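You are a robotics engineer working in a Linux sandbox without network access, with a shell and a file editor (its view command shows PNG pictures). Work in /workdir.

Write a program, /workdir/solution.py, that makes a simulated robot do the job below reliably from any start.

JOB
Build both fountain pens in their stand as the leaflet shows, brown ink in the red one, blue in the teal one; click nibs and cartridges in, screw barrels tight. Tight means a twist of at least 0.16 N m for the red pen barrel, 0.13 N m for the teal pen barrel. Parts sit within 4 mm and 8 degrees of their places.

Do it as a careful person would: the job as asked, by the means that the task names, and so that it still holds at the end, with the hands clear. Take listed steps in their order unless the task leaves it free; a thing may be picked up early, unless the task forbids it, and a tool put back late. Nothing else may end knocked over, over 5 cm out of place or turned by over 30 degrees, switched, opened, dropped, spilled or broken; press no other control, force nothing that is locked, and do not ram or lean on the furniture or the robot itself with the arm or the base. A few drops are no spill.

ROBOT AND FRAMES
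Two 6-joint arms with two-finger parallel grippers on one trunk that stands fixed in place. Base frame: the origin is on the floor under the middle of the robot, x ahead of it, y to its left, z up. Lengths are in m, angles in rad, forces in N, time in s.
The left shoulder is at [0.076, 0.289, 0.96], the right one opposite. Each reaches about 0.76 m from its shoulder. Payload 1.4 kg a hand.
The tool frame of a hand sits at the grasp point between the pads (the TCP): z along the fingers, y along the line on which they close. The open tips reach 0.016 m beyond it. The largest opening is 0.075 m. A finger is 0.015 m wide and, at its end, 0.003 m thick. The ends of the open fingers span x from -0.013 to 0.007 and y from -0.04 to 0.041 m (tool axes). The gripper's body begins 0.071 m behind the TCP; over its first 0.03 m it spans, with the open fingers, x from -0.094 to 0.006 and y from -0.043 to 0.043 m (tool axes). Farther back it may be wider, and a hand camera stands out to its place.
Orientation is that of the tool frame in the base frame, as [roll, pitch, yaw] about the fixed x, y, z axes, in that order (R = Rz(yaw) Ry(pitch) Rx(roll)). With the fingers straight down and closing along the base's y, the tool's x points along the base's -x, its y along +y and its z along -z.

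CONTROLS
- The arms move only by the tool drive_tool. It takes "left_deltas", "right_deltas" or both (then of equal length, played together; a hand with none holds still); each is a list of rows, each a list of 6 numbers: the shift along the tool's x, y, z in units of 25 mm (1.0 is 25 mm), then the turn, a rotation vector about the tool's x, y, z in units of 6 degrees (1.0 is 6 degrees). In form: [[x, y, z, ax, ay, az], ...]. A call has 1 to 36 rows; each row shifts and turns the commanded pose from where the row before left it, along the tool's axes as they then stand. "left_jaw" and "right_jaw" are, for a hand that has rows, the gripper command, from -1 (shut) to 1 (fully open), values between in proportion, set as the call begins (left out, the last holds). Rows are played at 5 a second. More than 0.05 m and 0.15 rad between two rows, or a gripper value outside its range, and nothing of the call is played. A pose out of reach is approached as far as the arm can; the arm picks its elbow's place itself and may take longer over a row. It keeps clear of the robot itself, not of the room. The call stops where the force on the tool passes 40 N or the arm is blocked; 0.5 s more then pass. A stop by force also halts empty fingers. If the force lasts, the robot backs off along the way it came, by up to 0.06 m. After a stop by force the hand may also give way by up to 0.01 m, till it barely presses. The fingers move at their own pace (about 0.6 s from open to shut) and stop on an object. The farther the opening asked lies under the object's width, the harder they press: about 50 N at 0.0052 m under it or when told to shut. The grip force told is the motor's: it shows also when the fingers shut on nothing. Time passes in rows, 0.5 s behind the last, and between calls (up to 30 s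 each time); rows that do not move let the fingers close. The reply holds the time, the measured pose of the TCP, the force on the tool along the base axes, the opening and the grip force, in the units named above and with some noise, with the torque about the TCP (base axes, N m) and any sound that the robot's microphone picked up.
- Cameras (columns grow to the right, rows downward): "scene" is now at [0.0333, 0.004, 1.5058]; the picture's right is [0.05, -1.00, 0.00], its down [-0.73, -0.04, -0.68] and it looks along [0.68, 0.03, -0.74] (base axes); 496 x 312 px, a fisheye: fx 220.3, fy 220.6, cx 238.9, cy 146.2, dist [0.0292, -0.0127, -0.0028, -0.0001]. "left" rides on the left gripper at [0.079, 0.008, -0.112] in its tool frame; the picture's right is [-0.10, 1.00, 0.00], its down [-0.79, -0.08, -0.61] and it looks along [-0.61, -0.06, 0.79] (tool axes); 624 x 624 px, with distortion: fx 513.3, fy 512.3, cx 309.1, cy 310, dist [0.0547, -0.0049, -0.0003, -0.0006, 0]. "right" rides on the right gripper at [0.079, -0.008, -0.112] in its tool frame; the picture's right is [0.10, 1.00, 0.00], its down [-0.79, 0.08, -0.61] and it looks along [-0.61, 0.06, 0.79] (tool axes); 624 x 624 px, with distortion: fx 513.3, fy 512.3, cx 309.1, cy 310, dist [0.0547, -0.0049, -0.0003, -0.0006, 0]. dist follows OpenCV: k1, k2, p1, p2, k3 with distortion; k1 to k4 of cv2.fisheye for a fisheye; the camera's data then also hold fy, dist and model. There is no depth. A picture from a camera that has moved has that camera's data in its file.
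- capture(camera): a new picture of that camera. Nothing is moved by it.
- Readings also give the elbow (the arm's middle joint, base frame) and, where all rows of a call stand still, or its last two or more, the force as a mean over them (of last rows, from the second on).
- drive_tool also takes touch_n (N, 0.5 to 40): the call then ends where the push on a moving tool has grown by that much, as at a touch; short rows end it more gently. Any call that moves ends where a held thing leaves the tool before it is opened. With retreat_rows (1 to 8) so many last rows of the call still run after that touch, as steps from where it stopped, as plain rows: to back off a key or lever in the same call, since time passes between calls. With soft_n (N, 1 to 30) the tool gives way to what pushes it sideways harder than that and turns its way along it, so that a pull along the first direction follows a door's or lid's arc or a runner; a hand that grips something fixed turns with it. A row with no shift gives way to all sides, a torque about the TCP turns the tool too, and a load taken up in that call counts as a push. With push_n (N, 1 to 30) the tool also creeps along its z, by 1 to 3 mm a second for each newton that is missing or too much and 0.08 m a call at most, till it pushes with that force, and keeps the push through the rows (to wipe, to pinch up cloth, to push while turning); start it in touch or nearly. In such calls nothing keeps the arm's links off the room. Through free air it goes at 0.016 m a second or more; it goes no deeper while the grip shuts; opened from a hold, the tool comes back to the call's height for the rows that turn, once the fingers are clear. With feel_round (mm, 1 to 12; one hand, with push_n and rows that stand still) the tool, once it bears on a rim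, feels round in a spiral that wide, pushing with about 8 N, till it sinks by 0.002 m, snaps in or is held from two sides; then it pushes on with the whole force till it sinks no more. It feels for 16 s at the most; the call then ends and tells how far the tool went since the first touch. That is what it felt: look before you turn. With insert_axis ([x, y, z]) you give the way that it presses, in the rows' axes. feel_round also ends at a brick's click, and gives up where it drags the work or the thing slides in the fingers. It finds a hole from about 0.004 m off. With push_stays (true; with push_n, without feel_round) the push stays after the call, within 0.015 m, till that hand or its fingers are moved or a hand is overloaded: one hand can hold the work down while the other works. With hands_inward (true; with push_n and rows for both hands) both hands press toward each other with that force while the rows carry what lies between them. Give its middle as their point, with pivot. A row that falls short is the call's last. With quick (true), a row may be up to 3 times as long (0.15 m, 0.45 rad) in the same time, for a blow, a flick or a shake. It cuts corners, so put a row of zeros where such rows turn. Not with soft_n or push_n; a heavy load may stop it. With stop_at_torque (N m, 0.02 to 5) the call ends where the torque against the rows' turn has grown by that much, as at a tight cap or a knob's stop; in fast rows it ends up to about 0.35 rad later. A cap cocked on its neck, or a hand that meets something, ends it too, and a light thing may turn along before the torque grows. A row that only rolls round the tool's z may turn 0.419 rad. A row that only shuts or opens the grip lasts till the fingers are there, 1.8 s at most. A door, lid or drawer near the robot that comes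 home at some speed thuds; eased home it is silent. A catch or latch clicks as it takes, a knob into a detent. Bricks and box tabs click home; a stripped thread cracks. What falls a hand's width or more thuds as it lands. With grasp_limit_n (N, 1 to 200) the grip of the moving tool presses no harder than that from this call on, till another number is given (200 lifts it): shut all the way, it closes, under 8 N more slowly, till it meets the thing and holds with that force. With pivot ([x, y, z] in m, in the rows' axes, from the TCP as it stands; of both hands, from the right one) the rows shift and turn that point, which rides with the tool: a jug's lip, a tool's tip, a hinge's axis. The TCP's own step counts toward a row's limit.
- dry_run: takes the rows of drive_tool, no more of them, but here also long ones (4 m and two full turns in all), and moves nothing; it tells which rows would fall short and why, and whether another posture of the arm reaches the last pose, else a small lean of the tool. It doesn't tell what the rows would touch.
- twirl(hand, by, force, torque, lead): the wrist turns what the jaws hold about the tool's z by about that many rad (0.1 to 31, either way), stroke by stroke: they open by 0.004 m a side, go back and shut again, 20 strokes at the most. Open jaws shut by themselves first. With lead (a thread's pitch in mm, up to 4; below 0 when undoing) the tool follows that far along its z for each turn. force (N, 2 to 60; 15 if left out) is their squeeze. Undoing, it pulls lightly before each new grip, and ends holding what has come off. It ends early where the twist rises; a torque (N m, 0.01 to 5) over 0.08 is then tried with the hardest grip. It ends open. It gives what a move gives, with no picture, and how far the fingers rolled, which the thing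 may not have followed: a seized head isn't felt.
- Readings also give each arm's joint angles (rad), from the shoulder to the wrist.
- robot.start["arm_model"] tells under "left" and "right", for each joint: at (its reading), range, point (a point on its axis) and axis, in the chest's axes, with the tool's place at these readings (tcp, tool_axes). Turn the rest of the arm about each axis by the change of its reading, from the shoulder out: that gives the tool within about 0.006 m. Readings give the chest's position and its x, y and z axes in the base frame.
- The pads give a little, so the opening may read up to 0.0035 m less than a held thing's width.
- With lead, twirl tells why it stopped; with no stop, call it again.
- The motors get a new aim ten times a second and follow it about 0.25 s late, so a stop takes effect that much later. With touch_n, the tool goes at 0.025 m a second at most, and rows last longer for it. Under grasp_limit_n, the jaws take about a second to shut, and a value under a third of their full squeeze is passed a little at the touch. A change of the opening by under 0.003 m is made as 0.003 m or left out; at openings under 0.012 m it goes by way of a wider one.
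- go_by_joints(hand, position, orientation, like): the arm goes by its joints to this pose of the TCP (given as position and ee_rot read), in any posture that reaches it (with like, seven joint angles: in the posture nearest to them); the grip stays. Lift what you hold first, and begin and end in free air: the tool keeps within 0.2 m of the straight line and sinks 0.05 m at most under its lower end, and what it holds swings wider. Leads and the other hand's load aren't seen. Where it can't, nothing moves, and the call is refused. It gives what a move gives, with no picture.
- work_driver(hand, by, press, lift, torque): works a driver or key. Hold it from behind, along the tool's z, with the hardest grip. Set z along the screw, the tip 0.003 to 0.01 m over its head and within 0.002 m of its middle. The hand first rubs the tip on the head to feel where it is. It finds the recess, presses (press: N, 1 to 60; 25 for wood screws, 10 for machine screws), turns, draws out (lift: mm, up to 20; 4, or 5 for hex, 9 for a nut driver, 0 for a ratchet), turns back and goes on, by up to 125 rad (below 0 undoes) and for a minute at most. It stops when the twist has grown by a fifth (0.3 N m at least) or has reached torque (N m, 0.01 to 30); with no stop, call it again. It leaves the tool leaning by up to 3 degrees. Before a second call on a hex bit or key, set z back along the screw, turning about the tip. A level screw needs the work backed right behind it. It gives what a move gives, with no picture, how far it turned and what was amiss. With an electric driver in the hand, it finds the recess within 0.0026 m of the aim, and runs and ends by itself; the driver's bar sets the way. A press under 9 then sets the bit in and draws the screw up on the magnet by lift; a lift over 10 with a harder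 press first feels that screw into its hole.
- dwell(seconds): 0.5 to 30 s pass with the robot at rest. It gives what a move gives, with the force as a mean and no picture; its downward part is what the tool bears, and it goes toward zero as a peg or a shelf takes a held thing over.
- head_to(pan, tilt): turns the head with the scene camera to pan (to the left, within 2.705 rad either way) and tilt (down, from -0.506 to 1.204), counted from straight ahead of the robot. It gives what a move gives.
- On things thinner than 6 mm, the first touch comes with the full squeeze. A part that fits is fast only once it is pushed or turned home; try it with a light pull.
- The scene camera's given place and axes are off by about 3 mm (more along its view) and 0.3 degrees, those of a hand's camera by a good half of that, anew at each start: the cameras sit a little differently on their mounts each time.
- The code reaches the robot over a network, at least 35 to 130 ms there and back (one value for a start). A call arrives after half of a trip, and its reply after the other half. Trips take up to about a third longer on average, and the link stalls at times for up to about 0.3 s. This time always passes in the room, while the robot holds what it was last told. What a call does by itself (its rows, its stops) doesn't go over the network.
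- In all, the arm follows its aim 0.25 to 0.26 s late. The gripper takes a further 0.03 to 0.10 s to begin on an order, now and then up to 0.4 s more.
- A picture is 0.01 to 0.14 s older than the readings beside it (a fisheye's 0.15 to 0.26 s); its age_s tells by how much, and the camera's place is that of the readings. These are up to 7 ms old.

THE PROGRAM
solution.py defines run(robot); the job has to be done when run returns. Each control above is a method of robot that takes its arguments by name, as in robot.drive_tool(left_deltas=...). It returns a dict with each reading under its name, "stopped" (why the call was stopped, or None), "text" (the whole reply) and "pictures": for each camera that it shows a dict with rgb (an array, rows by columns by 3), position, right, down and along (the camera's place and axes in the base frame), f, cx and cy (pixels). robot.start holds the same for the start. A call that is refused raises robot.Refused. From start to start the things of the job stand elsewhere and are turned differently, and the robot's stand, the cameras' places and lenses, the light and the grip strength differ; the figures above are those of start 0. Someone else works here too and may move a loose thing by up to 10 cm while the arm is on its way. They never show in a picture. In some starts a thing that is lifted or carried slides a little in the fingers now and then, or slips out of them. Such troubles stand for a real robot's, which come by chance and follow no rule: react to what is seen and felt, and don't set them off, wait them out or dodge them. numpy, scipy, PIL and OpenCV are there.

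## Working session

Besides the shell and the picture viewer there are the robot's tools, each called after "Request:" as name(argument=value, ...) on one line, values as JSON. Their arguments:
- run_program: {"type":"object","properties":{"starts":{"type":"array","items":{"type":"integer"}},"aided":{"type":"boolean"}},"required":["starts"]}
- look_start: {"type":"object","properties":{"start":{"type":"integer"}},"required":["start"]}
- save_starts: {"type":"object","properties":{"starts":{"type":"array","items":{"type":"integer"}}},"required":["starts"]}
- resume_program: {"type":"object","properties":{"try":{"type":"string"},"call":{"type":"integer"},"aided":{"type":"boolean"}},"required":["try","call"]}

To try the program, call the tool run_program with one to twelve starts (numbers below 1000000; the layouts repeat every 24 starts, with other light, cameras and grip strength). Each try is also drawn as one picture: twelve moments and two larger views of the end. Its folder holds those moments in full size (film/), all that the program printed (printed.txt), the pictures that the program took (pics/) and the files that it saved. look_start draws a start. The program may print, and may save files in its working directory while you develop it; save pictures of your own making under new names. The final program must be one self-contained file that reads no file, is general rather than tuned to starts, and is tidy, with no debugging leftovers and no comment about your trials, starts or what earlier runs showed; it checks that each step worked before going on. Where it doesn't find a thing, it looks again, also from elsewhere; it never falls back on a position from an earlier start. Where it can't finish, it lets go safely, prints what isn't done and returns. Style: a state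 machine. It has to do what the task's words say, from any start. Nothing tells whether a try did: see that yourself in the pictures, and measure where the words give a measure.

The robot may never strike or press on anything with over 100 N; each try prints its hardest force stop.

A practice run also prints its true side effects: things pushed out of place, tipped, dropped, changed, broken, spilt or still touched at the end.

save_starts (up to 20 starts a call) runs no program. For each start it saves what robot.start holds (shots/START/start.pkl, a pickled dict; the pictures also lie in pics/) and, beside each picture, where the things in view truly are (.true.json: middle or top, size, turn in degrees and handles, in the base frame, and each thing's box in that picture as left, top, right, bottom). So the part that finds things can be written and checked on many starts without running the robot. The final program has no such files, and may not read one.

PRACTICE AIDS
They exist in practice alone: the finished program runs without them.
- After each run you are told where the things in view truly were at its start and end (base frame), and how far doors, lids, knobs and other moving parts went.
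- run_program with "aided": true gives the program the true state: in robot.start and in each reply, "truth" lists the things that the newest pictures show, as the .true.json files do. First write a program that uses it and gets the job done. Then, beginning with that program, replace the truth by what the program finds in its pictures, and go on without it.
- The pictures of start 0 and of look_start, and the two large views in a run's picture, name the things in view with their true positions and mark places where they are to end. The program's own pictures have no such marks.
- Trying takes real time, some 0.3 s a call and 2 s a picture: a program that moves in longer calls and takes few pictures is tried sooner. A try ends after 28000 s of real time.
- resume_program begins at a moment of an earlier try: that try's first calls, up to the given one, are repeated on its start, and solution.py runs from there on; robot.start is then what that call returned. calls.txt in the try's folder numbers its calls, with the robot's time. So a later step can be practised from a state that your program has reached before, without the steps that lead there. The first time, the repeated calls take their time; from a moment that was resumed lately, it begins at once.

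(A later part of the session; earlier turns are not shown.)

```bash
cd /workdir/dev; cat src/a_geom.py src/b1_shapes.py src/b2_parts.py
```

```text
"""Builds two fountain pens in their stand: caps, nib sections, ink cartridges, barrels.

The arms are soft and their readings are degrees off, so everything is done by sight. Shape models
of the things are fitted to the edges in the pictures, and one Kalman filter holds the poses of the
things, the poses of held parts in the fingers and the errors of both arms. A state machine takes
each part through find, pick, (hand over), insert, (screw) and check.
"""
import itertools

import cv2
import numpy as np
from scipy.spatial import ConvexHull
from scipy.spatial.transform import Rotation

# ---------------------------------------------------------------------------------------------
# Geometry and kinematics
# ---------------------------------------------------------------------------------------------

MM = 0.001
DEG = np.pi / 180
EX, EY, UP = np.eye(3)
HANDS = ("left", "right")
SIDE = {"left": 1, "right": -1}
OTHER = {"left": "right", "right": "left"}

UPPER_ARM = 0.264
FOREARM = np.array([0.245, 0.0, 0.06])
WRIST_LINK = 0.074
WRIST_TO_TCP = np.array([0.044, 0.0, 0.1663])
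JOINT_LOW = np.array([-2.583, -1.536, 0.24, -1.536, 0.035, -2.059])
JOINT_HIGH = np.array([3.019, 2.059, 3.054, 1.536, 3.107, 2.059])


def norm(v):
    return np.linalg.norm(v, axis=-1)


def unit(v):
    v = np.asarray(v, float)
    return v / np.maximum(norm(v), 1e-12)[..., None]


def rot_x(a):
    c, s = np.cos(a), np.sin(a)
    return np.array([[1, 0, 0], [0, c, -s], [0, s, c]])


def rot_y(a):
    c, s = np.cos(a), np.sin(a)
    return np.array([[c, 0, s], [0, 1, 0], [-s, 0, c]])


def rot_z(a):
    c, s = np.cos(a), np.sin(a)
    return np.array([[c, -s, 0], [s, c, 0], [0, 0, 1]])


def rot_vec(v):
    return Rotation.from_rotvec(v).as_matrix()


def vec_of(R):
    return Rotation.from_matrix(R).as_rotvec()


def skew(v):
    return np.array([[0, -v[2], v[1]], [v[2], 0, -v[0]], [-v[1], v[0], 0]])


def angle_between(a, b):
    return np.arctan2(norm(np.cross(a, b)), np.dot(a, b))


def rot_between(a, b):
    """The shortest turn that takes direction a to direction b."""
    axis = np.cross(a, b)
    if norm(axis) < 1e-9:
        axis = np.cross(a, [0.3, 0.5, 0.8])
    return rot_vec(unit(axis) * angle_between(a, b))


def bearing(v):
    return np.arctan2(v[1], v[0])


def wrap(a):
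    return (a + np.pi) % (2 * np.pi) - np.pi


class Pose:
    """A rigid transform; `@` chains poses or carries points."""

    def __init__(self, R=None, p=(0, 0, 0)):
        self.R = np.eye(3) if R is None else np.array(R, float)
        self.p = np.array(p, float)

    def __matmul__(self, other):
        if isinstance(other, Pose):
            return Pose(self.R @ other.R, self.R @ other.p + self.p)
        return np.asarray(other, float) @ self.R.T + self.p

    @property
    def axis(self):
        return self.R[:, 2]

    def along(self, z):
        return self.p + z * self.axis

    def inv(self):
        return Pose(self.R.T, -self.R.T @ self.p)

    def shifted(self, v):
        return Pose(self.R, self.p + v)

    def turned(self, R, about):
        return Pose(R @ self.R, about + R @ (self.p - about))

    def toward(self, other, share):
        turn = rot_vec(share * vec_of(self.R.T @ other.R))
        return Pose(self.R @ turn, self.p + share * (other.p - self.p))


def tool_axes(heading, tilt, lean=0.0):
    """Fingers down with the camera behind them, then tilted to point along the heading."""
    return rot_z(heading) @ rot_x(lean) @ rot_y(np.pi - tilt)


def arm_base(hand):
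    return np.array([0.06, 0.3 * SIDE[hand], 0.96])


def arm_chain(hand, q):
    """The tool's pose, and a point and the axis of each joint."""
    s = SIDE[hand]
    R = rot_z(-s * q[0])
    shoulder = arm_base(hand) + 0.02 * R[:, 0]
    pitch = R[:, 1]
    R = R @ rot_y(q[1])
    elbow = shoulder + UPPER_ARM * R[:, 2]
    R = R @ rot_y(q[2] - np.pi / 2)
    knuckle = elbow + R @ FOREARM
    R = R @ rot_y(q[3])
    wrist = knuckle + WRIST_LINK * R[:, 0]
    sway = s * R[:, 2]
    R = R @ rot_z(s * (q[4] - np.pi / 2)) @ rot_x(-s * q[5]) @ rot_y(np.pi / 2)
    points = np.array([arm_base(hand), shoulder, elbow, knuckle, wrist, wrist])
    axes = np.array([-s * UP, pitch, pitch, pitch, sway, -s * R[:, 2]])
    return Pose(R, wrist + R @ WRIST_TO_TCP), points, axes


def forward(hand, q):
    return arm_chain(hand, q)[0]


def jacobian(hand, q, point):
    """Speed of a point that rides on the tool, and the tool's spin, for each joint."""
    _, points, axes = arm_chain(hand, q)
    return np.vstack([np.cross(axes, point - points).T, axes.T])


def inverse(hand, pose):
    """Joint angles for a tool pose, or None if it is too far away."""
    s = SIDE[hand]
    wrist = pose.p - pose.R @ WRIST_TO_TCP - arm_base(hand)
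    yaw = bearing(wrist)
    M = rot_z(-yaw) @ pose.R @ rot_y(-np.pi / 2)
    sway = np.arcsin(np.clip(M[1, 0], -1, 1))
    pitch = np.arctan2(-M[2, 0], M[0, 0])
    N = rot_z(-sway) @ rot_y(-pitch) @ M
    roll = np.arctan2(N[2, 1], N[1, 1])
    r = np.hypot(wrist[0], wrist[1]) - 0.02 - WRIST_LINK * np.cos(pitch)
    z = wrist[2] + WRIST_LINK * np.sin(pitch)
    a, b, d = UPPER_ARM, norm(FOREARM), np.hypot(r, z)
    if not 0.1 < d < a + b - 1e-4:
        return None
    q1 = np.pi / 2 - np.arctan2(z, r) - np.arccos((a * a + d * d - b * b) / (2 * a * d))
    q2 = np.pi - np.arccos((a * a + b * b - d * d) / (2 * a * b)) + np.arctan2(FOREARM[2], FOREARM[0])
    return np.array([-s * yaw, q1, q2, pitch - q1 - q2 + np.pi / 2, np.pi / 2 + s * sway, -s * roll])


def joint_margin(q):
    """How far the joints are from their nearest end; a straight elbow counts as one."""
    if q is None:
        return -1.0
    return min((q - JOINT_LOW).min(), (JOINT_HIGH - q).min(), 0.5 * (q[2] - JOINT_LOW[2]))


# ---------------------------------------------------------------------------------------------
# Shapes
# ---------------------------------------------------------------------------------------------

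RED, TEAL, BLUE, BROWN, GOLD, WOOD, GREY, BLACK, PALE = range(9)
UNKNOWN, HIDDEN = -1, -2


class Lathe:
    """A solid of revolution about z, from a profile of (radius, height in mm, colour up to there)."""

    def __init__(self, profile):
        points = np.array([row[:2] for row in profile], float) * MM
        self.r0, self.z0 = points[:-1].T
        self.r1, self.z1 = points[1:].T
        self.z1 = np.where(np.abs(self.z1 - self.z0) < 1e-6, self.z0 + 1e-6, self.z1)
        self.slope = (self.r1 - self.r0) / (self.z1 - self.z0)
        self.colours = np.array([row[2] for row in profile[1:]])
        self.length, self.radius = points[:, 1].max(), points[:, 0].max()
        self.centre = np.array([0, 0, self.length / 2])
        self.bound = np.hypot(self.length / 2, self.radius)
        self.rims = points[points[:, 0] > MM]

    def radius_at(self, z):
        z = np.asarray(z, float)[..., None]
        inside = (z >= np.minimum(self.z0, self.z1)) & (z <= np.maximum(self.z0, self.z1))
        return np.where(inside, self.r0 + self.slope * (z - self.z0), 0).max(-1)

    def cast(self, eye, rays):
        """Distance to the first surface along each ray, and the colour there."""
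        dx, dy, dz = (rays[:, i, None] for i in range(3))
        flat = np.abs(self.slope) > 50
        slope = np.where(flat, 0, self.slope)
        r = self.r0 + slope * (eye[2] - self.z0)
        a = dx * dx + dy * dy - (slope * dz) ** 2
        b = eye[0] * dx + eye[1] * dy - r * slope * dz
        with np.errstate(invalid="ignore", divide="ignore"):
            root = np.sqrt(b * b - a * (eye[0] ** 2 + eye[1] ** 2 - r * r))
            t = (self.z0 - eye[2]) / dz
            rho = np.hypot(eye[0] + t * dx, eye[1] + t * dy)
            best = np.where(flat & (t > 0) & ((rho - self.r0) * (rho - self.r1) <= 0), t, np.inf)
            for t in ((-b - root) / a, (-b + root) / a):
                z = eye[2] + t * dz
                hit = ~flat & (t > 0) & ((z - self.z0) * (z - self.z1) <= 0)
                best = np.minimum(best, np.where(hit, t, np.inf))
        return best.min(1), self.colours[best.argmin(1)]

    def edges(self, eye, step):
        """Points and tangents of the outline and the rims, as seen from the eye."""
        points, tangents = [], []
        away, azimuth = np.hypot(eye[0], eye[1]), bearing(eye)
        for r0, z0, z1, slope in zip(self.r0, self.z0, self.z1, self.slope):
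            if z1 - z0 < 1.5 * MM:
                continue
            n = max(1, int((z1 - z0) / step))
            z = z0 + (np.arange(n) + 0.5) / n * (z1 - z0)
            r = r0 + slope * (z - z0)
            cosine = (r0 + slope * (eye[2] - z0)) / max(away, 1e-6)
            if abs(cosine) < 1:
                for a in azimuth + np.array([1, -1]) * np.arccos(cosine):
                    points.append(np.c_[r * np.cos(a), r * np.sin(a), z])
                    tangents.append(np.tile([slope * np.cos(a), slope * np.sin(a), 1], (n, 1)))
        for r, z in self.rims:
            ring, ring_tangents = circle([0, 0, z], r, step)
            points.append(ring)
            tangents.append(ring_tangents)
        return np.vstack(points), np.vstack(tangents)

    def distance(self, points):
        z = np.clip(points[:, 2], 1e-5, self.length - 1e-5)
        out = np.hypot(points[:, 0], points[:, 1]) - self.radius_at(z)
        return np.hypot(np.maximum(out, 0), points[:, 2] - z) + np.minimum(out, 0)

    def balls(self):
        """Centres and radii of balls that fill the shape."""
        z = np.linspace(3 * MM, self.length - 3 * MM, int(self.length / (6 * MM)))
        return np.outer(z, UP), self.radius_at(z)


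def circle(centre, radius, step):
    a = np.linspace(0, 2 * np.pi, max(10, int(2 * np.pi * radius / step)), endpoint=False)
    return centre + radius * np.c_[np.cos(a), np.sin(a), 0 * a], np.c_[-np.sin(a), np.cos(a), 0 * a]


class Convex:
    """The hull of some corners."""

    def __init__(self, corners, colour=HIDDEN):
        self.corners = np.array(corners, float)
        planes = np.unique(np.round(ConvexHull(self.corners).equations, 7), axis=0)
        self.normals, self.offsets = planes[:, :3], planes[:, 3]
        self.colour = colour
        self.centre = self.corners.mean(0)
        self.bound = norm(self.corners - self.centre).max()

    def cast(self, eye, rays):
        speed = rays @ self.normals.T
        with np.errstate(divide="ignore", invalid="ignore"):
            t = -(self.normals @ eye + self.offsets) / speed
        enter = np.where(speed < 0, t, -np.inf).max(1)
        leave = np.where(speed >= 0, t, np.inf).min(1)
        return np.where((enter < leave) & (enter > 0), enter, np.inf), np.full(len(rays), self.colour)

    def distance(self, points):
        return (points @ self.normals.T + self.offsets).max(1)


def box_corners(x, y, z):
    return np.array(list(itertools.product(x, y, z)), float)


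class Block(Convex):
    """A box on the table; its top bears discs of (x, radius in mm, colour), later ones uppermost."""

    def __init__(self, size, colour, discs):
        self.size = np.array(size, float) * MM
        x, y, self.height = self.size * [0.5, 0.5, 1]
        super().__init__(box_corners((-x, x), (-y, y), (0, self.height)), colour)
        self.discs = [(x * MM, r * MM, c) for x, r, c in discs]

    def cast(self, eye, rays):
        t, colours = super().cast(eye, rays)
        at = eye + rays * np.where(np.isfinite(t), t, 0)[:, None]
        on_top = np.abs(at[:, 2] - self.height) < 1e-5
        for x, r, colour in self.discs:
            colours[on_top & (np.hypot(at[:, 0] - x, at[:, 1]) < r)] = colour
        return t, colours

    def edges(self, eye, step):
        """The top's rim, the upright edges and the discs; the foot is lost in its shadow."""
        x, y = self.size[:2] / 2
        top = [np.array([sx * x, sy * y, self.height]) for sx, sy in ((1, 1), (-1, 1), (-1, -1), (1, -1))]
        lines = list(zip(top, top[1:] + top[:1])) + [(p, p * [1, 1, 0.15]) for p in top]
        points, tangents = [], []
        for a, b in lines:
            n = max(2, int(norm(b - a) / (2 * step)))
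            points.append(a + np.outer((np.arange(n) + 0.5) / n, b - a))
            tangents.append(np.tile(unit(b - a), (n, 1)))
        for x, r, _ in self.discs:
            ring, ring_tangents = circle([x, 0, self.height], r, step)
            points.append(ring)
            tangents.append(ring_tangents)
        return np.vstack(points), np.vstack(tangents)

    def distance(self, points):
        out = np.abs(points - self.centre) - self.size / 2
        return norm(np.maximum(out, 0)) + np.minimum(out.max(1), 0)


def cap_shape(colour):
    return Lathe([(0, 0, colour), (7, 0, colour), (8, 1, colour), (8, 54, colour), (8, 60, GOLD),
                  (7.2, 60, GOLD), (5.9, 58.5, GOLD), (5.9, 15, BLACK), (0, 15, BLACK)])


def nib_shape(colour):
    return Lathe([(0, 0, HIDDEN), (3.8, 6, HIDDEN), (3.8, 20, HIDDEN), (5.5, 20, BLACK), (5.5, 40, BLACK),
                  (8, 40, colour), (8, 52, colour), (5.5, 52, colour), (5.5, 62, GOLD), (4, 62, GOLD),
                  (4, 50, BLACK), (0, 50, BLACK)])


def cartridge_shape(colour):
    return Lathe([(0, 0, colour), (2.5, 0, colour), (3.5, 2, colour), (3.5, 37, colour), (2.5, 38, colour),
                  (0, 38, colour)])


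def barrel_shape(colour):
    return Lathe([(0, 40, BLACK), (6, 40, BLACK), (6, 0, BLACK), (8, 0, colour), (8, 40, colour),
                  (6.7, 68, colour), (6.3, 70.5, GOLD), (4.5, 74, GOLD), (0, 74, GOLD)])


SOCKET_X = {RED: 45 * MM, TEAL: -45 * MM}
STAND = Block((160, 75, 32), GREY, [(45, 16, RED), (45, 8.4, BLACK), (-45, 16, TEAL), (-45, 8.4, BLACK)])
HOLDER = Block((190, 60, 46), WOOD, [(-75, 6, BLACK)])


def mirrored(corners, sign):
    return np.array(corners, float) * [MM, sign * MM, MM]


# A finger's pieces lie on the +y side of its pad; the other finger is their mirror image.
FINGER_PIECES = (
    [(8, 0, 10), (8, 2.2, 10), (-4, 0, 10), (-4, 2.2, 10),
     (8, 0, -17), (8, 6.5, -17), (-29, 0, -17), (-29, 6.5, -17)],
    [(8, 0, -17), (8, 6.5, -17), (-29, 0, -17), (-29, 6.5, -17),
     (8, 3, -44), (8, 17, -44), (-61, 3, -44), (-61, 17, -44)],
    [(8, 3, -44), (8, 17, -44), (-61, 3, -44), (-61, 17, -44), (-94, 4, -53), (-94, 21, -53),
     (8, 4, -68), (8, 24, -68), (-94, 4, -68), (-94, 24, -68)],
)
FINGERS = {sign: [Convex(mirrored(piece, sign)) for piece in FINGER_PIECES] for sign in (1, -1)}
PALM = [Convex(box_corners((-94, 9), (-44, 44), (-88, -62)) * MM),
        Convex(box_corners((-92, -15), (-30, 30), (-200, -88)) * MM)]
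CAMERA_BODY = [Convex(box_corners((70, 104), (-22, 22), (-140, -106)) * MM),
               Convex(box_corners((-15, 75), (-14, 14), (-128, -114)) * MM)]


def hand_solids(tool, gap, with_camera=True):
    solids = [(piece, tool @ Pose(p=(0, sign * gap / 2, 0))) for sign in (1, -1) for piece in FINGERS[sign]]
    return solids + [(piece, tool) for piece in PALM + (CAMERA_BODY if with_camera else [])]


def cast_all(solids, eye, rays):
    """Distance, colour and index of the first solid that each ray meets."""
    depth = np.full(len(rays), np.inf)
    colour = np.full(len(rays), UNKNOWN)
    index = np.full(len(rays), -1)
    for i, (shape, pose) in enumerate(solids):
        centre = pose @ shape.centre - eye
        near = np.flatnonzero(centre @ centre - (rays @ centre) ** 2 < shape.bound ** 2)
        if len(near):
            t, c = shape.cast(pose.inv() @ eye, rays[near] @ pose.R)
            first = t < depth[near]
            near = near[first]
            depth[near], colour[near], index[near] = t[first], c[first], i
    return depth, colour, index
```

```bash
cd /workdir/dev; cat src/c_vision.py src/d_world.py
```

```text
# ---------------------------------------------------------------------------------------------
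# Pictures
# ---------------------------------------------------------------------------------------------

# For each colour, blobs of (colour, weight, mean, spread) over log(R/G), log(B/G) and the log of
# the brightness against that of the picture's bright parts.
COLOUR_MODEL = (
    (RED, 1.0, (1.05, 0.00, -0.55), (0.35, 0.14, 0.50)),
    (TEAL, 1.0, (-0.90, 0.00, -0.50), (0.35, 0.12, 0.50)),
    (BLUE, 1.0, (-0.25, 0.80, -0.40), (0.20, 0.30, 0.50)),
    (BROWN, 0.5, (0.62, -0.50, -0.70), (0.15, 0.20, 0.35)),
    (GOLD, 0.7, (0.22, -0.90, -0.45), (0.10, 0.30, 0.50)),
    (WOOD, 1.0, (0.30, -0.45, -0.30), (0.09, 0.13, 0.35)),
    (GREY, 1.0, (-0.02, 0.04, -0.80), (0.07, 0.09, 0.28)),
    (BLACK, 1.0, (0.00, 0.00, -1.70), (0.13, 0.15, 0.45)),
    (PALE, 2.0, (0.02, -0.08, -0.12), (0.06, 0.09, 0.22)),
)


def bilinear(image, uv):
    """The image at pixel positions of any shape; the border is repeated."""
    flat = uv.reshape(-1, 2).astype(np.float32)
    padded = np.zeros((-(-len(flat) // 1024) * 1024 + 1024, 2), np.float32)
    padded[:len(flat)] = flat
    out = cv2.remap(image, padded.reshape(-1, 1024, 2), None, cv2.INTER_LINEAR, borderMode=cv2.BORDER_REPLICATE)
    return out.reshape(len(padded), -1)[:len(flat)].reshape(uv.shape[:-1] + image.shape[2:])


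class View:
    """A picture, its lens, and for each pixel how likely it shows each colour."""

    def __init__(self, camera, picture):
        self.camera = camera
        self.fisheye = picture.get("model") == "fisheye"
        self.image = cv2.GaussianBlur(picture["rgb"].astype(np.float32), (0, 0), 0.4 if self.fisheye else 0.7)
        self.size = np.array(self.image.shape[1::-1])
        axes = np.array([picture["right"], picture["down"], picture["along"]], float).T
        self.given = Pose(Rotation.from_matrix(axes).as_matrix(), picture["position"])
        self.focal = np.array([picture["f"], picture.get("fy", picture["f"])], float)
        self.middle = np.array([picture["cx"], picture["cy"]], float)
        self.dist = np.array(picture["dist"], float)
        self.features = self.colour_features()
        self.likely = self.classify()
        self.blurred = {}

    def colour_features(self):
        log = np.log(self.image + 10)
        bright = log.max(2)
        rg, bg = log[..., 0] - log[..., 1], log[..., 2] - log[..., 1]
        plain = (np.abs(rg) < 0.2) & (np.abs(bg + 0.05) < 0.27)
        level = np.percentile(bright[plain], 88) if plain.any() else bright.max()
        pale = plain & (bright > level - 0.3)
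        cast = (np.median(rg[pale]) - 0.02, np.median(bg[pale]) + 0.06) if pale.any() else (0, 0)
        return np.dstack([rg - cast[0], bg - cast[1], bright - level]).astype(np.float32)

    def classify(self):
        likely = np.zeros((PALE + 1,) + self.image.shape[:2], np.float32)
        planes = cv2.split(self.features)
        for colour, weight, mean, spread in COLOUR_MODEL:
            square = sum(((plane - np.float32(m)) / np.float32(s)) ** 2 for plane, m, s in zip(planes, mean, spread))
            likely[colour] += np.float32(weight / np.prod(spread)) / (1 + square / 8) ** 5
        return likely / likely.sum(0)

    def colour_map(self, colour, blur=0):
        if blur and (colour, blur) not in self.blurred:
            self.blurred[colour, blur] = cv2.GaussianBlur(self.likely[colour], (0, 0), blur)
        return self.blurred[colour, blur] if blur else self.likely[colour]

    def shows(self, colours, uv, blur=0):
        """How likely each pixel shows its colour; the colours go with the last index but one of uv."""
        out = np.zeros(uv.shape[:-1], np.float32)
        for colour in np.unique(colours[colours >= 0]):
            these = colours == colour
            out[..., these] = bilinear(self.colour_map(colour, blur), uv[..., these, :])
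        return out

    def pixels(self, points):
        """Pixel positions of points in the camera's frame."""
        z = np.maximum(points[..., 2], 1e-3)
        x, y, k = points[..., 0] / z, points[..., 1] / z, self.dist
        r2 = x * x + y * y
        if self.fisheye:
            r = np.sqrt(r2) + 1e-12
            t = np.arctan(r)
            gain = t * (1 + t ** 2 * (k[0] + t ** 2 * (k[1] + t ** 2 * (k[2] + t ** 2 * k[3])))) / r
            u, v = x * gain, y * gain
        else:
            r2 = np.minimum(r2, 2)
            gain = 1 + r2 * (k[0] + r2 * (k[1] + r2 * k[4]))
            u = x * gain + 2 * k[2] * x * y + k[3] * (r2 + 2 * x * x)
            v = y * gain + 2 * k[3] * x * y + k[2] * (r2 + 2 * y * y)
        return np.stack([u, v], -1) * self.focal + self.middle

    def rays(self, uv):
        """Directions, in the camera's frame, of pixel positions."""
        K = np.array([[self.focal[0], 0, self.middle[0]], [0, self.focal[1], self.middle[1]], [0, 0, 1]])
        undistort = cv2.fisheye.undistortPoints if self.fisheye else cv2.undistortPoints
        xy = undistort(np.asarray(uv, float).reshape(-1, 1, 2), K, self.dist).reshape(-1, 2)
        return unit(np.c_[xy, np.ones(len(xy))])

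    def inside(self, uv, border=3):
        return ((uv > border) & (uv < self.size - 1 - border)).all(-1)

    def edge_score(self, edges, uv, reach, blur=0):
        """From -1 to 1: how well the colours on both sides of each edge are the expected ones."""
        before, behind = uv - reach * edges.normal, uv + reach * edges.normal
        inner = self.shows(edges.inner, before, blur) - self.shows(edges.inner, behind, blur)
        outer = self.shows(edges.outer, behind, blur) - self.shows(edges.outer, before, blur)
        return np.where(edges.outer >= 0, (inner + outer) / 2, inner)

    def find_edges(self, edges, width):
        """How far along its normal each edge lies in the picture, and whether it was found."""
        offsets = np.arange(-width - 0.5, width + 0.6, 0.5)
        uv = edges.uv + offsets[:, None, None] * edges.normal
        step = norm(bilinear(self.image, uv + 0.75 * edges.normal) - bilinear(self.image, uv - 0.75 * edges.normal))
        fits = self.edge_score(edges, uv, edges.reach)
        peak = (step[1:-1] >= step[:-2]) & (step[1:-1] >= step[2:])
        worth = peak * np.sqrt(step[1:-1]) * (fits[1:-1] + 0.1) * (1 - 0.4 * (offsets[1:-1, None] / width) ** 2)
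        i, k = worth.argmax(0) + 1, np.arange(len(edges.uv))
        a, b, c = step[i - 1, k], step[i, k], step[i + 1, k]
        shift = offsets[i] + 0.25 * np.clip((a - c) / np.minimum(a - 2 * b + c, -1e-6), -2, 2)
        return shift, (worth.max(0) > 0) & (fits[i, k] > 0.12) & (b > 6)


# ---------------------------------------------------------------------------------------------
# The filter: where the things and the hands truly are
# ---------------------------------------------------------------------------------------------

TABLE = 0.74
JOINT_PLAY = np.array([0.16, 0.12, 0.15, 0.25, 0.25, 0.35]) * DEG


class Thing:
    """A shape at a pose in its parent's frame: another thing, a hand, or the room (None)."""

    def __init__(self, name, shape, colour=None):
        self.name, self.shape, self.colour = name, shape, colour
        self.parent = self.local = self.slot = None
        self.pivot = np.zeros(3)


class ArmErrors:
    """Joint offsets, passing play, sag under gravity, backlash, and the camera's shift on its mount."""

    OFFSET, PLAY, SAG, LASH, MOUNT = slice(0, 6), slice(6, 12), slice(12, 18), slice(18, 24), slice(24, 27)
    SIGMA = np.r_[np.array([1.2, 1.2, 1.5, 2.5, 2.5, 2.5]) * DEG, JOINT_PLAY,
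                  np.array([0.01, 1.5, 2.5, 5, 5, 5]) * DEG, np.full(6, 0.25 * DEG), np.full(3, 1.2 * MM)]

    def __init__(self, hand, mount, slot):
        self.hand, self.mount, self.slot = hand, mount, slot
        self.values = np.zeros(len(self.SIGMA))
        self.q = None
        self.lash = 0.0
        self.gap = 0.075

    def effect(self, q):
        """The matrix that turns the error values into errors of the joint angles."""
        tool, points, axes = arm_chain(self.hand, q)
        lever = np.cross(axes, tool @ [-0.04, 0, -0.1] - points) @ -UP
        side = np.tanh(lever / 0.015)
        side[0] = self.lash
        return np.hstack([np.eye(6), np.eye(6), np.diag(lever), np.diag(side), np.zeros((6, 3))])

    def true_joints(self, q):
        return q + self.effect(q) @ self.values

    def read_joints(self, pose):
        """The joint readings at which the tool truly has this pose, or None."""
        true = inverse(self.hand, pose)
        if true is None:
            return None
        q = true - self.effect(true) @ self.values
        return true - self.effect(q) @ self.values


class Edges:
    """Edge samples: pixel positions, normals, the colours expected on both sides, and derivatives."""

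    FIELDS = ("uv", "normal", "inner", "outer", "owner", "motion", "point")

    def __init__(self, reach, **fields):
        self.reach = reach
        self.__dict__.update(fields)

    def where(self, keep):
        return Edges(self.reach, **{name: getattr(self, name)[keep] for name in self.FIELDS})

    def __len__(self):
        return len(self.uv)


class World:
    def __init__(self, mounts):
        n = len(ArmErrors.SIGMA)
        self.arms = {hand: ArmErrors(hand, mounts[hand], slice(i * n, (i + 1) * n)) for i, hand in enumerate(HANDS)}
        self.head = Thing("head", None)
        self.head.local, self.head.slot = Pose(), slice(2 * n, 2 * n + 6)
        self.cov = np.diag(np.r_[ArmErrors.SIGMA, ArmErrors.SIGMA, [0.3 * DEG] * 3, [3 * MM] * 3] ** 2)
        self.things = []
        self.scenery = []
        self.random = np.random.default_rng(0)

    # Bookkeeping

    def put(self, thing, parent, local, turn, shift, pivot=0.0):
        """Sets a thing's pose afresh; its doubts are about the parent's axes, at a height on its own axis."""
        if thing.slot is None:
            thing.slot = slice(len(self.cov), len(self.cov) + 6)
            self.cov = np.pad(self.cov, (0, 6))
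        if thing not in self.things:
            self.things.append(thing)
        thing.parent, thing.local, thing.pivot = parent, local, pivot * UP
        self.cov[thing.slot, :] = self.cov[:, thing.slot] = 0
        self.doubt(thing, turn, shift)

    def doubt(self, thing, turn, shift):
        self.cov[thing.slot, thing.slot] += np.diag(np.r_[turn * np.ones(3), shift * np.ones(3)] ** 2 + 1e-12)

    def forget(self, thing):
        if thing in self.things:
            self.things.remove(thing)
        thing.parent = thing.local = None

    def children(self, parent):
        return [thing for thing in self.things if thing.parent is parent]

    def family(self, thing):
        return [thing] + [member for child in self.children(thing) for member in self.family(child)]

    def joints_read(self, hand, q):
        """Takes in new joint readings; the play is drawn anew as the joints travel."""
        arm = self.arms[hand]
        if arm.q is not None:
            travel = q - arm.q
            arm.lash = np.clip(arm.lash - travel[0] / (0.15 * DEG), -1, 1)
            self.shake(hand, np.abs(travel) / (6 * DEG) + norm(travel) / (40 * DEG))
        arm.q = q

    def shake(self, hand, amount):
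        arm = self.arms[hand]
        keep = np.exp(-amount * np.ones(6))
        index = arm.slot.start + np.arange(6, 12)
        arm.values[arm.PLAY] *= keep
        self.cov[index, :] *= keep[:, None]
        self.cov[:, index] *= keep
        self.cov[index, index] += JOINT_PLAY ** 2 * (1 - keep ** 2)

    def correct(self, delta):
        for arm in self.arms.values():
            arm.values += delta[arm.slot]
        for thing in self.things + [self.head]:
            d = delta[thing.slot]
            thing.local = thing.local.turned(rot_vec(d[:3]), thing.local @ thing.pivot).shifted(d[3:])

    def snapshot(self):
        return ([arm.values.copy() for arm in self.arms.values()],
                [(thing, thing.local) for thing in self.things + [self.head]], self.cov.copy())

    def restore(self, snapshot):
        values, locals_, self.cov = snapshot
        for arm, value in zip(self.arms.values(), values):
            arm.values = value.copy()
        for thing, local in locals_:
            thing.local = local

    # Poses, and how they change with the filter's values: rows of spin, then speed at the origin

    def tool(self, hand):
        arm = self.arms[hand]
        return forward(hand, arm.true_joints(arm.q))

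    def pose(self, frame):
        if frame is None:
            return Pose()
        if isinstance(frame, str):
            return self.tool(frame)
        return self.pose(frame.parent) @ frame.local

    def twist(self, frame):
        if frame is None:
            return np.zeros((6, len(self.cov)))
        if isinstance(frame, str):
            arm = self.arms[frame]
            out = np.zeros((6, len(self.cov)))
            J = jacobian(frame, arm.true_joints(arm.q), np.zeros(3))
            out[:, arm.slot] = np.vstack([J[3:], J[:3]]) @ arm.effect(arm.q)
            return out
        out = self.twist(frame.parent)
        R = self.pose(frame.parent).R
        out[:, frame.slot] = np.block([[R, np.zeros((3, 3))], [skew(self.pose(frame) @ frame.pivot) @ R, R]])
        return out

    def eye(self, view):
        """The true pose of a picture's camera."""
        if view.camera == "scene":
            return view.given @ self.head.local
        arm = self.arms[view.camera]
        return self.tool(view.camera) @ arm.mount.shifted(arm.values[arm.MOUNT])

    def eye_twist(self, view):
        if view.camera == "scene":
            out, R = np.zeros((6, len(self.cov))), view.given.R
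            out[:, self.head.slot] = np.block([[R, np.zeros((3, 3))], [skew(view.given.p) @ R, R]])
            return out
        arm = self.arms[view.camera]
        out = self.twist(view.camera)
        out[3:, arm.slot][:, arm.MOUNT] = self.tool(view.camera).R
        return out

    def spread(self, frame, other, point):
        """Covariance of a point of one frame against another frame."""
        twist = self.twist(frame) - self.twist(other)
        J = twist[3:] - skew(point) @ twist[:3]
        return J @ self.cov @ J.T

    # Seeing

    def solids(self, camera):
        solids = [(thing.shape, self.pose(thing)) for thing in self.things]
        for hand, arm in self.arms.items():
            solids += hand_solids(self.tool(hand), arm.gap, with_camera=hand != camera)
        return solids

    def edges(self, view, things):
        """The edges of these things that the picture should show."""
        eye, eye_twist = self.eye(view), self.eye_twist(view)
        reach = 1.5 if view.fisheye else 2.5
        parts = []
        for thing in things:
            pose = eye.inv() @ self.pose(thing)
            distance = norm(pose @ thing.shape.centre)
            points, tangents = thing.shape.edges(pose.inv().p, 2 * reach * distance / view.focal[0])
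            parts.append((pose @ points, tangents @ pose.R.T, np.full(len(points), self.things.index(thing))))
        points, tangents, owner = (np.concatenate(column) for column in zip(*parts))
        uv = view.pixels(points)
        seen = view.inside(uv, 4) & (points[:, 2] > 0.03)
        points, tangents, owner, uv = points[seen], tangents[seen], owner[seen], uv[seen]
        normal = unit(view.pixels(points + 1e-5 * tangents) - uv) @ [[0, 1], [-1, 0]]
        inner = outer = np.zeros(0, int)
        keep = np.zeros(0, bool)
        if len(uv):
            probes = uv + np.array([-reach, reach, -0.3, 0.3, -3 * reach, 3 * reach])[:, None, None] * normal
            found = cast_all(self.solids(view.camera), eye.p, view.rays(probes) @ eye.R.T)
            depth, colour, index = (a.reshape(6, -1) for a in found)
            own = (index[2:4] == owner) & (np.abs(depth[2:4] - norm(points)) < 2.5 * MM + 0.008 * norm(points))
            first = own[0] & ((depth[0] <= depth[1]) | ~own[1])
            inner, outer = np.where(first, colour[0], colour[1]), np.where(first, colour[1], colour[0])
            normal = np.where(first[:, None], normal, -normal)
            blocked = ((colour == HIDDEN) & (depth < norm(points) + 3 * MM)).any(0)
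            keep = own.any(0) & ~blocked & (inner >= 0) & (inner != outer)
            keep &= (colour[0] == colour[2]) & (colour[1] == colour[3]) & (depth.min(0) > norm(points) - 0.03)
        slope = np.stack([view.pixels(points + 1e-6 * e) - uv for e in np.eye(3)], -1) / 1e-6 @ eye.R.T
        points = eye @ points
        motion = np.concatenate([np.cross(points[:, None], slope), slope], -1)
        edges = Edges(reach, uv=uv, normal=normal, inner=inner, outer=outer, owner=owner, motion=motion, point=points)
        edges = edges.where(keep)
        twists = {i: self.twist(self.things[i]) - eye_twist for i in np.unique(edges.owner)}
        motion = np.zeros((len(edges), 2, len(self.cov)))
        for i, twist in twists.items():
            motion[edges.owner == i] = edges.motion[edges.owner == i] @ twist
        edges.motion = motion
        return edges

    def doubt_in_pixels(self, edges):
        some = edges.motion[::max(1, len(edges) // 20)].reshape(-1, len(self.cov))
        return np.sqrt(((some @ self.cov) * some).sum(1).max())

    def search(self, view, edges):
        """The change of the filter's values, within their doubt, that best lays the edges on their colours."""
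        edges = edges.where(slice(None, None, max(1, len(edges) // 160)))
        root = np.linalg.cholesky(self.cov + 1e-16 * np.eye(len(self.cov)))
        moves, sizes, ways = np.linalg.svd(edges.motion.reshape(-1, len(root)) @ root, full_matrices=False)
        k = int(np.clip((sizes / np.sqrt(len(edges)) > 0.7).sum(), 2, 7))
        moves = moves[:, :k] * sizes[:k]
        mean, cov = np.zeros(k), 1.8 * np.eye(k)
        for turn in range(11):
            tries = self.random.multivariate_normal(mean, cov, 1200 if turn == 0 else 300)
            wander = np.sqrt(((moves @ cov) * moves).sum(1).mean())
            blur = 8 if wander > 25 else 4 if wander > 8 else 2 if wander > 3 else 1
            uv = edges.uv + (tries @ moves.T).reshape(len(tries), -1, 2)
            score = (view.edge_score(edges, uv, max(edges.reach, 1.2 * blur), blur) * view.inside(uv, 0)).mean(1)
            best = tries[np.argsort(0.002 * (tries ** 2).sum(1) - score)[:20]]
            mean, cov = best.mean(0), 0.75 * np.cov(best.T) + 0.25 * cov
        return root @ ways[:k].T @ mean

    def refine(self, view, things, delta, widths):
        """Iterated Kalman update on the things' edges, begun `delta` away from the prior."""
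        self.correct(delta)
        n = len(self.cov)
        root = np.linalg.cholesky(self.cov + 1e-16 * np.eye(n))
        normal_matrix = None
        for width in widths:
            edges = self.edges(view, things)
            if len(edges) < 6:
                break
            shift, found = view.find_edges(edges, width)
            owners, group, counts = np.unique(edges.owner, return_inverse=True, return_counts=True)
            H = np.einsum("ik,ikj->ij", edges.normal, edges.motion)
            # Besides, each thing's edges may be a little too wide, and shifted, in each picture.
            member = np.eye(len(owners))[group]
            A = np.hstack([H @ root, 0.3 * member, 0.1 * member * edges.normal[:, :1], 0.1 * member * edges.normal[:, 1:]])
            target = shift + H @ delta
            precision = found / (0.45 ** 2 * np.maximum(1, counts[group] / 50))
            miss = shift
            for _ in range(4):
                weight = precision / (1 + (miss / max(0.6, width / 4)) ** 2) ** 2
                normal_matrix = A.T @ (A * weight[:, None]) + np.eye(A.shape[1])
                solution = np.linalg.solve(normal_matrix, A.T @ (weight * target))
                miss = target - A @ solution
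            self.correct(root @ solution[:n] - delta)
            delta = root @ solution[:n]
        if normal_matrix is None:
            return self.cov
        return root @ np.linalg.inv(normal_matrix)[:n, :n] @ root.T

    def agreement(self, view, things):
        """For each thing: how many of its edge samples should show, and what share of them does."""
        edges = self.edges(view, things)
        shift, found = view.find_edges(edges, 2.0) if len(edges) else (np.zeros(0), np.zeros(0, bool))
        good = found & (np.abs(shift) < 1.3)
        result = {}
        for thing in things:
            these = edges.owner == self.things.index(thing)
            result[thing] = (int(these.sum()), float(good[these].mean()) if these.any() else 0.0)
        return result

    def observe(self, view):
        """Fits all things in view. Gives, for each that should show, whether it does."""
        before = self.snapshot()
        prior = self.cov
        everything = self.edges(view, self.things)
        counts = np.bincount(everything.owner, minlength=len(self.things))
        order = sorted(self.things, key=lambda thing: -counts[self.things.index(thing)])
        accepted, seen = [], {}
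        for thing in order:
            if counts[self.things.index(thing)] < 8:
                continue
            edges = self.edges(view, [thing])
            if len(edges) < 14:
                continue
            seen[thing] = self.fit(view, thing, edges)
            if seen[thing]:
                accepted.append(thing)
        if accepted:
            delta = self.change_since(before)
            self.restore(before)
            self.cov = prior
            self.cov = self.refine(view, accepted, delta, (2.5, 2))
        return seen

    def fit(self, view, thing, edges):
        """Fits one thing: first where it is expected, then by a search within its doubt."""
        start = self.snapshot()
        doubt = self.doubt_in_pixels(edges)
        best = (0.0, None)
        for attempt in range(3):
            if attempt == 0 and doubt > 12:
                continue
            delta = self.search(view, edges) if attempt else np.zeros(len(self.cov))
            self.cov = self.refine(view, [thing], delta, (6, 4, 2.5) if doubt > 1.5 else (3, 2))
            count, share = self.agreement(view, [thing])[thing]
            share *= min(1, count / (0.6 * len(edges)))
            if share > best[0]:
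                best = (share, self.snapshot())
            self.restore(start)
            if share > 0.72 or doubt < 2:
                break
        thing.share = best[0]
        if best[0] < 0.5:
            return False
        self.restore(best[1])
        return True

    def change_since(self, snapshot):
        delta = np.zeros(len(self.cov))
        for arm, value in zip(self.arms.values(), snapshot[0]):
            delta[arm.slot] = arm.values - value
        for thing, local in snapshot[1]:
            delta[thing.slot] = np.r_[vec_of(thing.local.R @ local.R.T), thing.local @ thing.pivot - local @ thing.pivot]
        return delta
```

```bash
cd /workdir/dev; cat t.py dbg.py data.py log.py mont.py build.sh mk.sh; ls /workdir/*/ | head -80
```

```text
from dbg import *
import sys
L,S=load(sys.argv[1])
mounts={s['cam']:read_pose(s['r'],s['cam']).inv()@View(s['cam'],rgb(s)).given for s in S[:3] if s['cam']!='scene'}
w=World(mounts)
st=Thing('stand',STAND); w.put(st,None,Pose(rot_z(82*DEG),[.444,.015,.74]),[0,0,0.3*DEG],[.3*MM,.3*MM,0])
for c,ink,p in((RED,BLUE,[.448,.23,.74]),(TEAL,BROWN,[.417,-.203,.74])):
    ho=Thing('holder',HOLDER); w.put(ho,None,Pose(rot_z(-2*DEG),p),[0,0,0.3*DEG],[.3*MM,.3*MM,0])
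    for n,sh,x,z in(('ink',cartridge_shape(ink),-25,34),('cap',cap_shape(c),25,24),('barrel',barrel_shape(c),75,46)):
        w.put(Thing(n,sh),ho,Pose(p=[x*MM,0,z*MM]),[.5*DEG,.5*DEG,0],[.4*MM,.4*MM,.3*MM])
ims=[];keep=[]
for s in S[3:]:
    for h in HANDS:
        P=read_pose(s['r'],h) if h!=s['cam'] else View(h,rgb(s)).given@mounts[h].inv()
        w.joints_read(h,inverse(h,P)); w.arms[h].gap=s['r'][h+'_finger_gap']
    t=time.time(); v=View(s['cam'],rgb(s)); h=s['cam']
    T0=w.eye(v); seen=w.observe(v); T1=w.eye(v)
    if h!='scene':
        m=mounts[h].inv(); d=((T1@m).p-(T0@m).p)*1000
    else: d=np.zeros(3)
    print(s['pic']['file'][-13:-4],'%.1fs'%(time.time()-t),d.round(1),(vec_of(T1.R@T0.R.T)/DEG).round(2),' '.join('%s:%.2f'%(k.name,k.share) for k in seen))
    ims.append(overlay(w,v)); keep.append((s['pic']['file'],s['cam'],s['pic'],T1,[(k.name,w.pose(k)) for k in seen]))
    if len(ims) in(1,7,9): ims.append(classes(v))
for h in HANDS: print(h,(w.arms[h].values[:24]/DEG).round(2).reshape(4,6),w.arms[h].values[24:]*1000)
pickle.dump(keep,open('keep.pkl','wb'))
mont(ims[:12],4,0.7)
from lib import *
from data import *
from mont import *
import time
np.set_printoptions(precision=4,suppress=True,linewidth=170)
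PAL=np.array([(0,0,255),(200,200,0),(255,0,0),(20,50,130),(0,210,255),(90,150,200),(120,120,120),(0,0,0),(255,255,255)],np.uint8)
def read_pose(r,h): return Pose(Rotation.from_euler('xyz',r[h+'_ee_rot']).as_matrix(),r[h+'_position'])
def overlay(w,v,things=None,scale=1):
    im=np.clip(v.image[:,:,::-1],0,255).astype(np.uint8).copy()
    im=cv2.resize(im,None,fx=scale,fy=scale,interpolation=cv2.INTER_CUBIC)
    e=w.edges(v,things or w.things)
    if len(e):
        sh,f=v.find_edges(e,2.0)
        for u,s,k in zip(e.uv,sh,f):
            cv2.circle(im,tuple(np.round(((u+.5)*scale-.5)*8).astype(int)),8,(0,255,0) if k and abs(s)<1.3 else (255,0,255),-1,cv2.LINE_AA,3)
    return im if v.fisheye else im[::-1,::-1].copy()
def classes(v):
    im=PAL[v.likely.argmax(0)]
    return im if v.fisheye else im[::-1,::-1].copy()
import pickle,glob,json,cv2,numpy as np,os
def load(run):
    run=glob.glob(f'/workdir/runs/{run}*')[0]
    L=pickle.load(open(run+'/log.pkl','rb'))
    files={c:sorted(glob.glob(f'{run}/pics/*_{c}.png')) for c in('left','right','scene')}
    idx={c:0 for c in files}; shots=[]; last=None
    for n,k,r in L:
        if 'left_position' in r: last=r
        for c,p in r.get('pictures',{}).items():
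            f=files[c][idx[c]]; idx[c]+=1
            p=dict(p); p['file']=f
            shots.append(dict(cam=c,pic=p,r=last,truth=r.get('truth')))
    return L,shots
def rgb(s):
    p=dict(s['pic']); p['rgb']=cv2.imread(p['file'])[:,:,::-1].copy(); return p
class Log:
    def __init__(s,robot):
        s._r=robot; s.start=robot.start; s.Refused=robot.Refused; s.L=[('start',{},s._strip(robot.start))]
    def _strip(s,r):
        d=dict(r); d['pictures']={c:{k:v for k,v in p.items() if k!='rgb'} for c,p in r.get('pictures',{}).items()}; return d
    def __getattr__(s,n):
        f=getattr(s._r,n)
        def g(**k):
            r=f(**k); s.L.append((n,k,s._strip(r))); return r
        return g
    def note(s,*a): s.L.append(('note',a,{}))
    def save(s): pickle.dump(s.L,open('log.pkl','wb'))
def run(robot):
    robot=Log(robot)
    try: main(robot)
    finally: robot.save()
import cv2,glob,numpy as np,sys
def mont(ims,cols=3,scale=1.0,out='/workdir/dev/m.png'):
    ims=[cv2.resize(i,None,fx=scale,fy=scale,interpolation=cv2.INTER_AREA if scale<1 else cv2.INTER_CUBIC) for i in ims]
    H=max(i.shape[0] for i in ims);W=max(i.shape[1] for i in ims)
    rows=(len(ims)+cols-1)//cols
    M=np.zeros((rows*H,cols*W,3),np.uint8)
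    for k,i in enumerate(ims): M[k//cols*H:k//cols*H+i.shape[0],k%cols*W:k%cols*W+i.shape[1]]=i
    cv2.imwrite(out,M)
if __name__=='__main__':
    cols=int(sys.argv[1]);sc=float(sys.argv[2]);ims=[]
    for f in sys.argv[3:]:
        im=cv2.imread(f)
        if 'scene' not in f and 'film' not in f: im=im[::-1,::-1].copy()
        cv2.putText(im,f.split('/')[-1][:-4],(5,25),0,0.9,(0,255,255),2); ims.append(im)
    mont(ims,cols,sc)
#!/bin/bash
cd /workdir/dev; cat "$@" > ../solution.py
#!/bin/bash
cd /workdir/dev; cat src/*.py > lib.py
/workdir/dev/:
build.sh
data.py
dbg.py
e1.py
e2.py
e3.py
e4.py
k0.py
keep.pkl
kin.py
lay.py
lib.py
log.py
m.png
mk.sh
mont.py
src
t.py
vis0.py

/workdir/pics/:

/workdir/runs/:
002_start1
004_start0
005_start0
006_start21
007_start21
008_start21

/workdir/shots/:
0
1
10
11
12
13
14
15
16
17
18
19
2
20
21
22
23
3
4
5
6
7
8
9

/workdir/start0/:
pics
```

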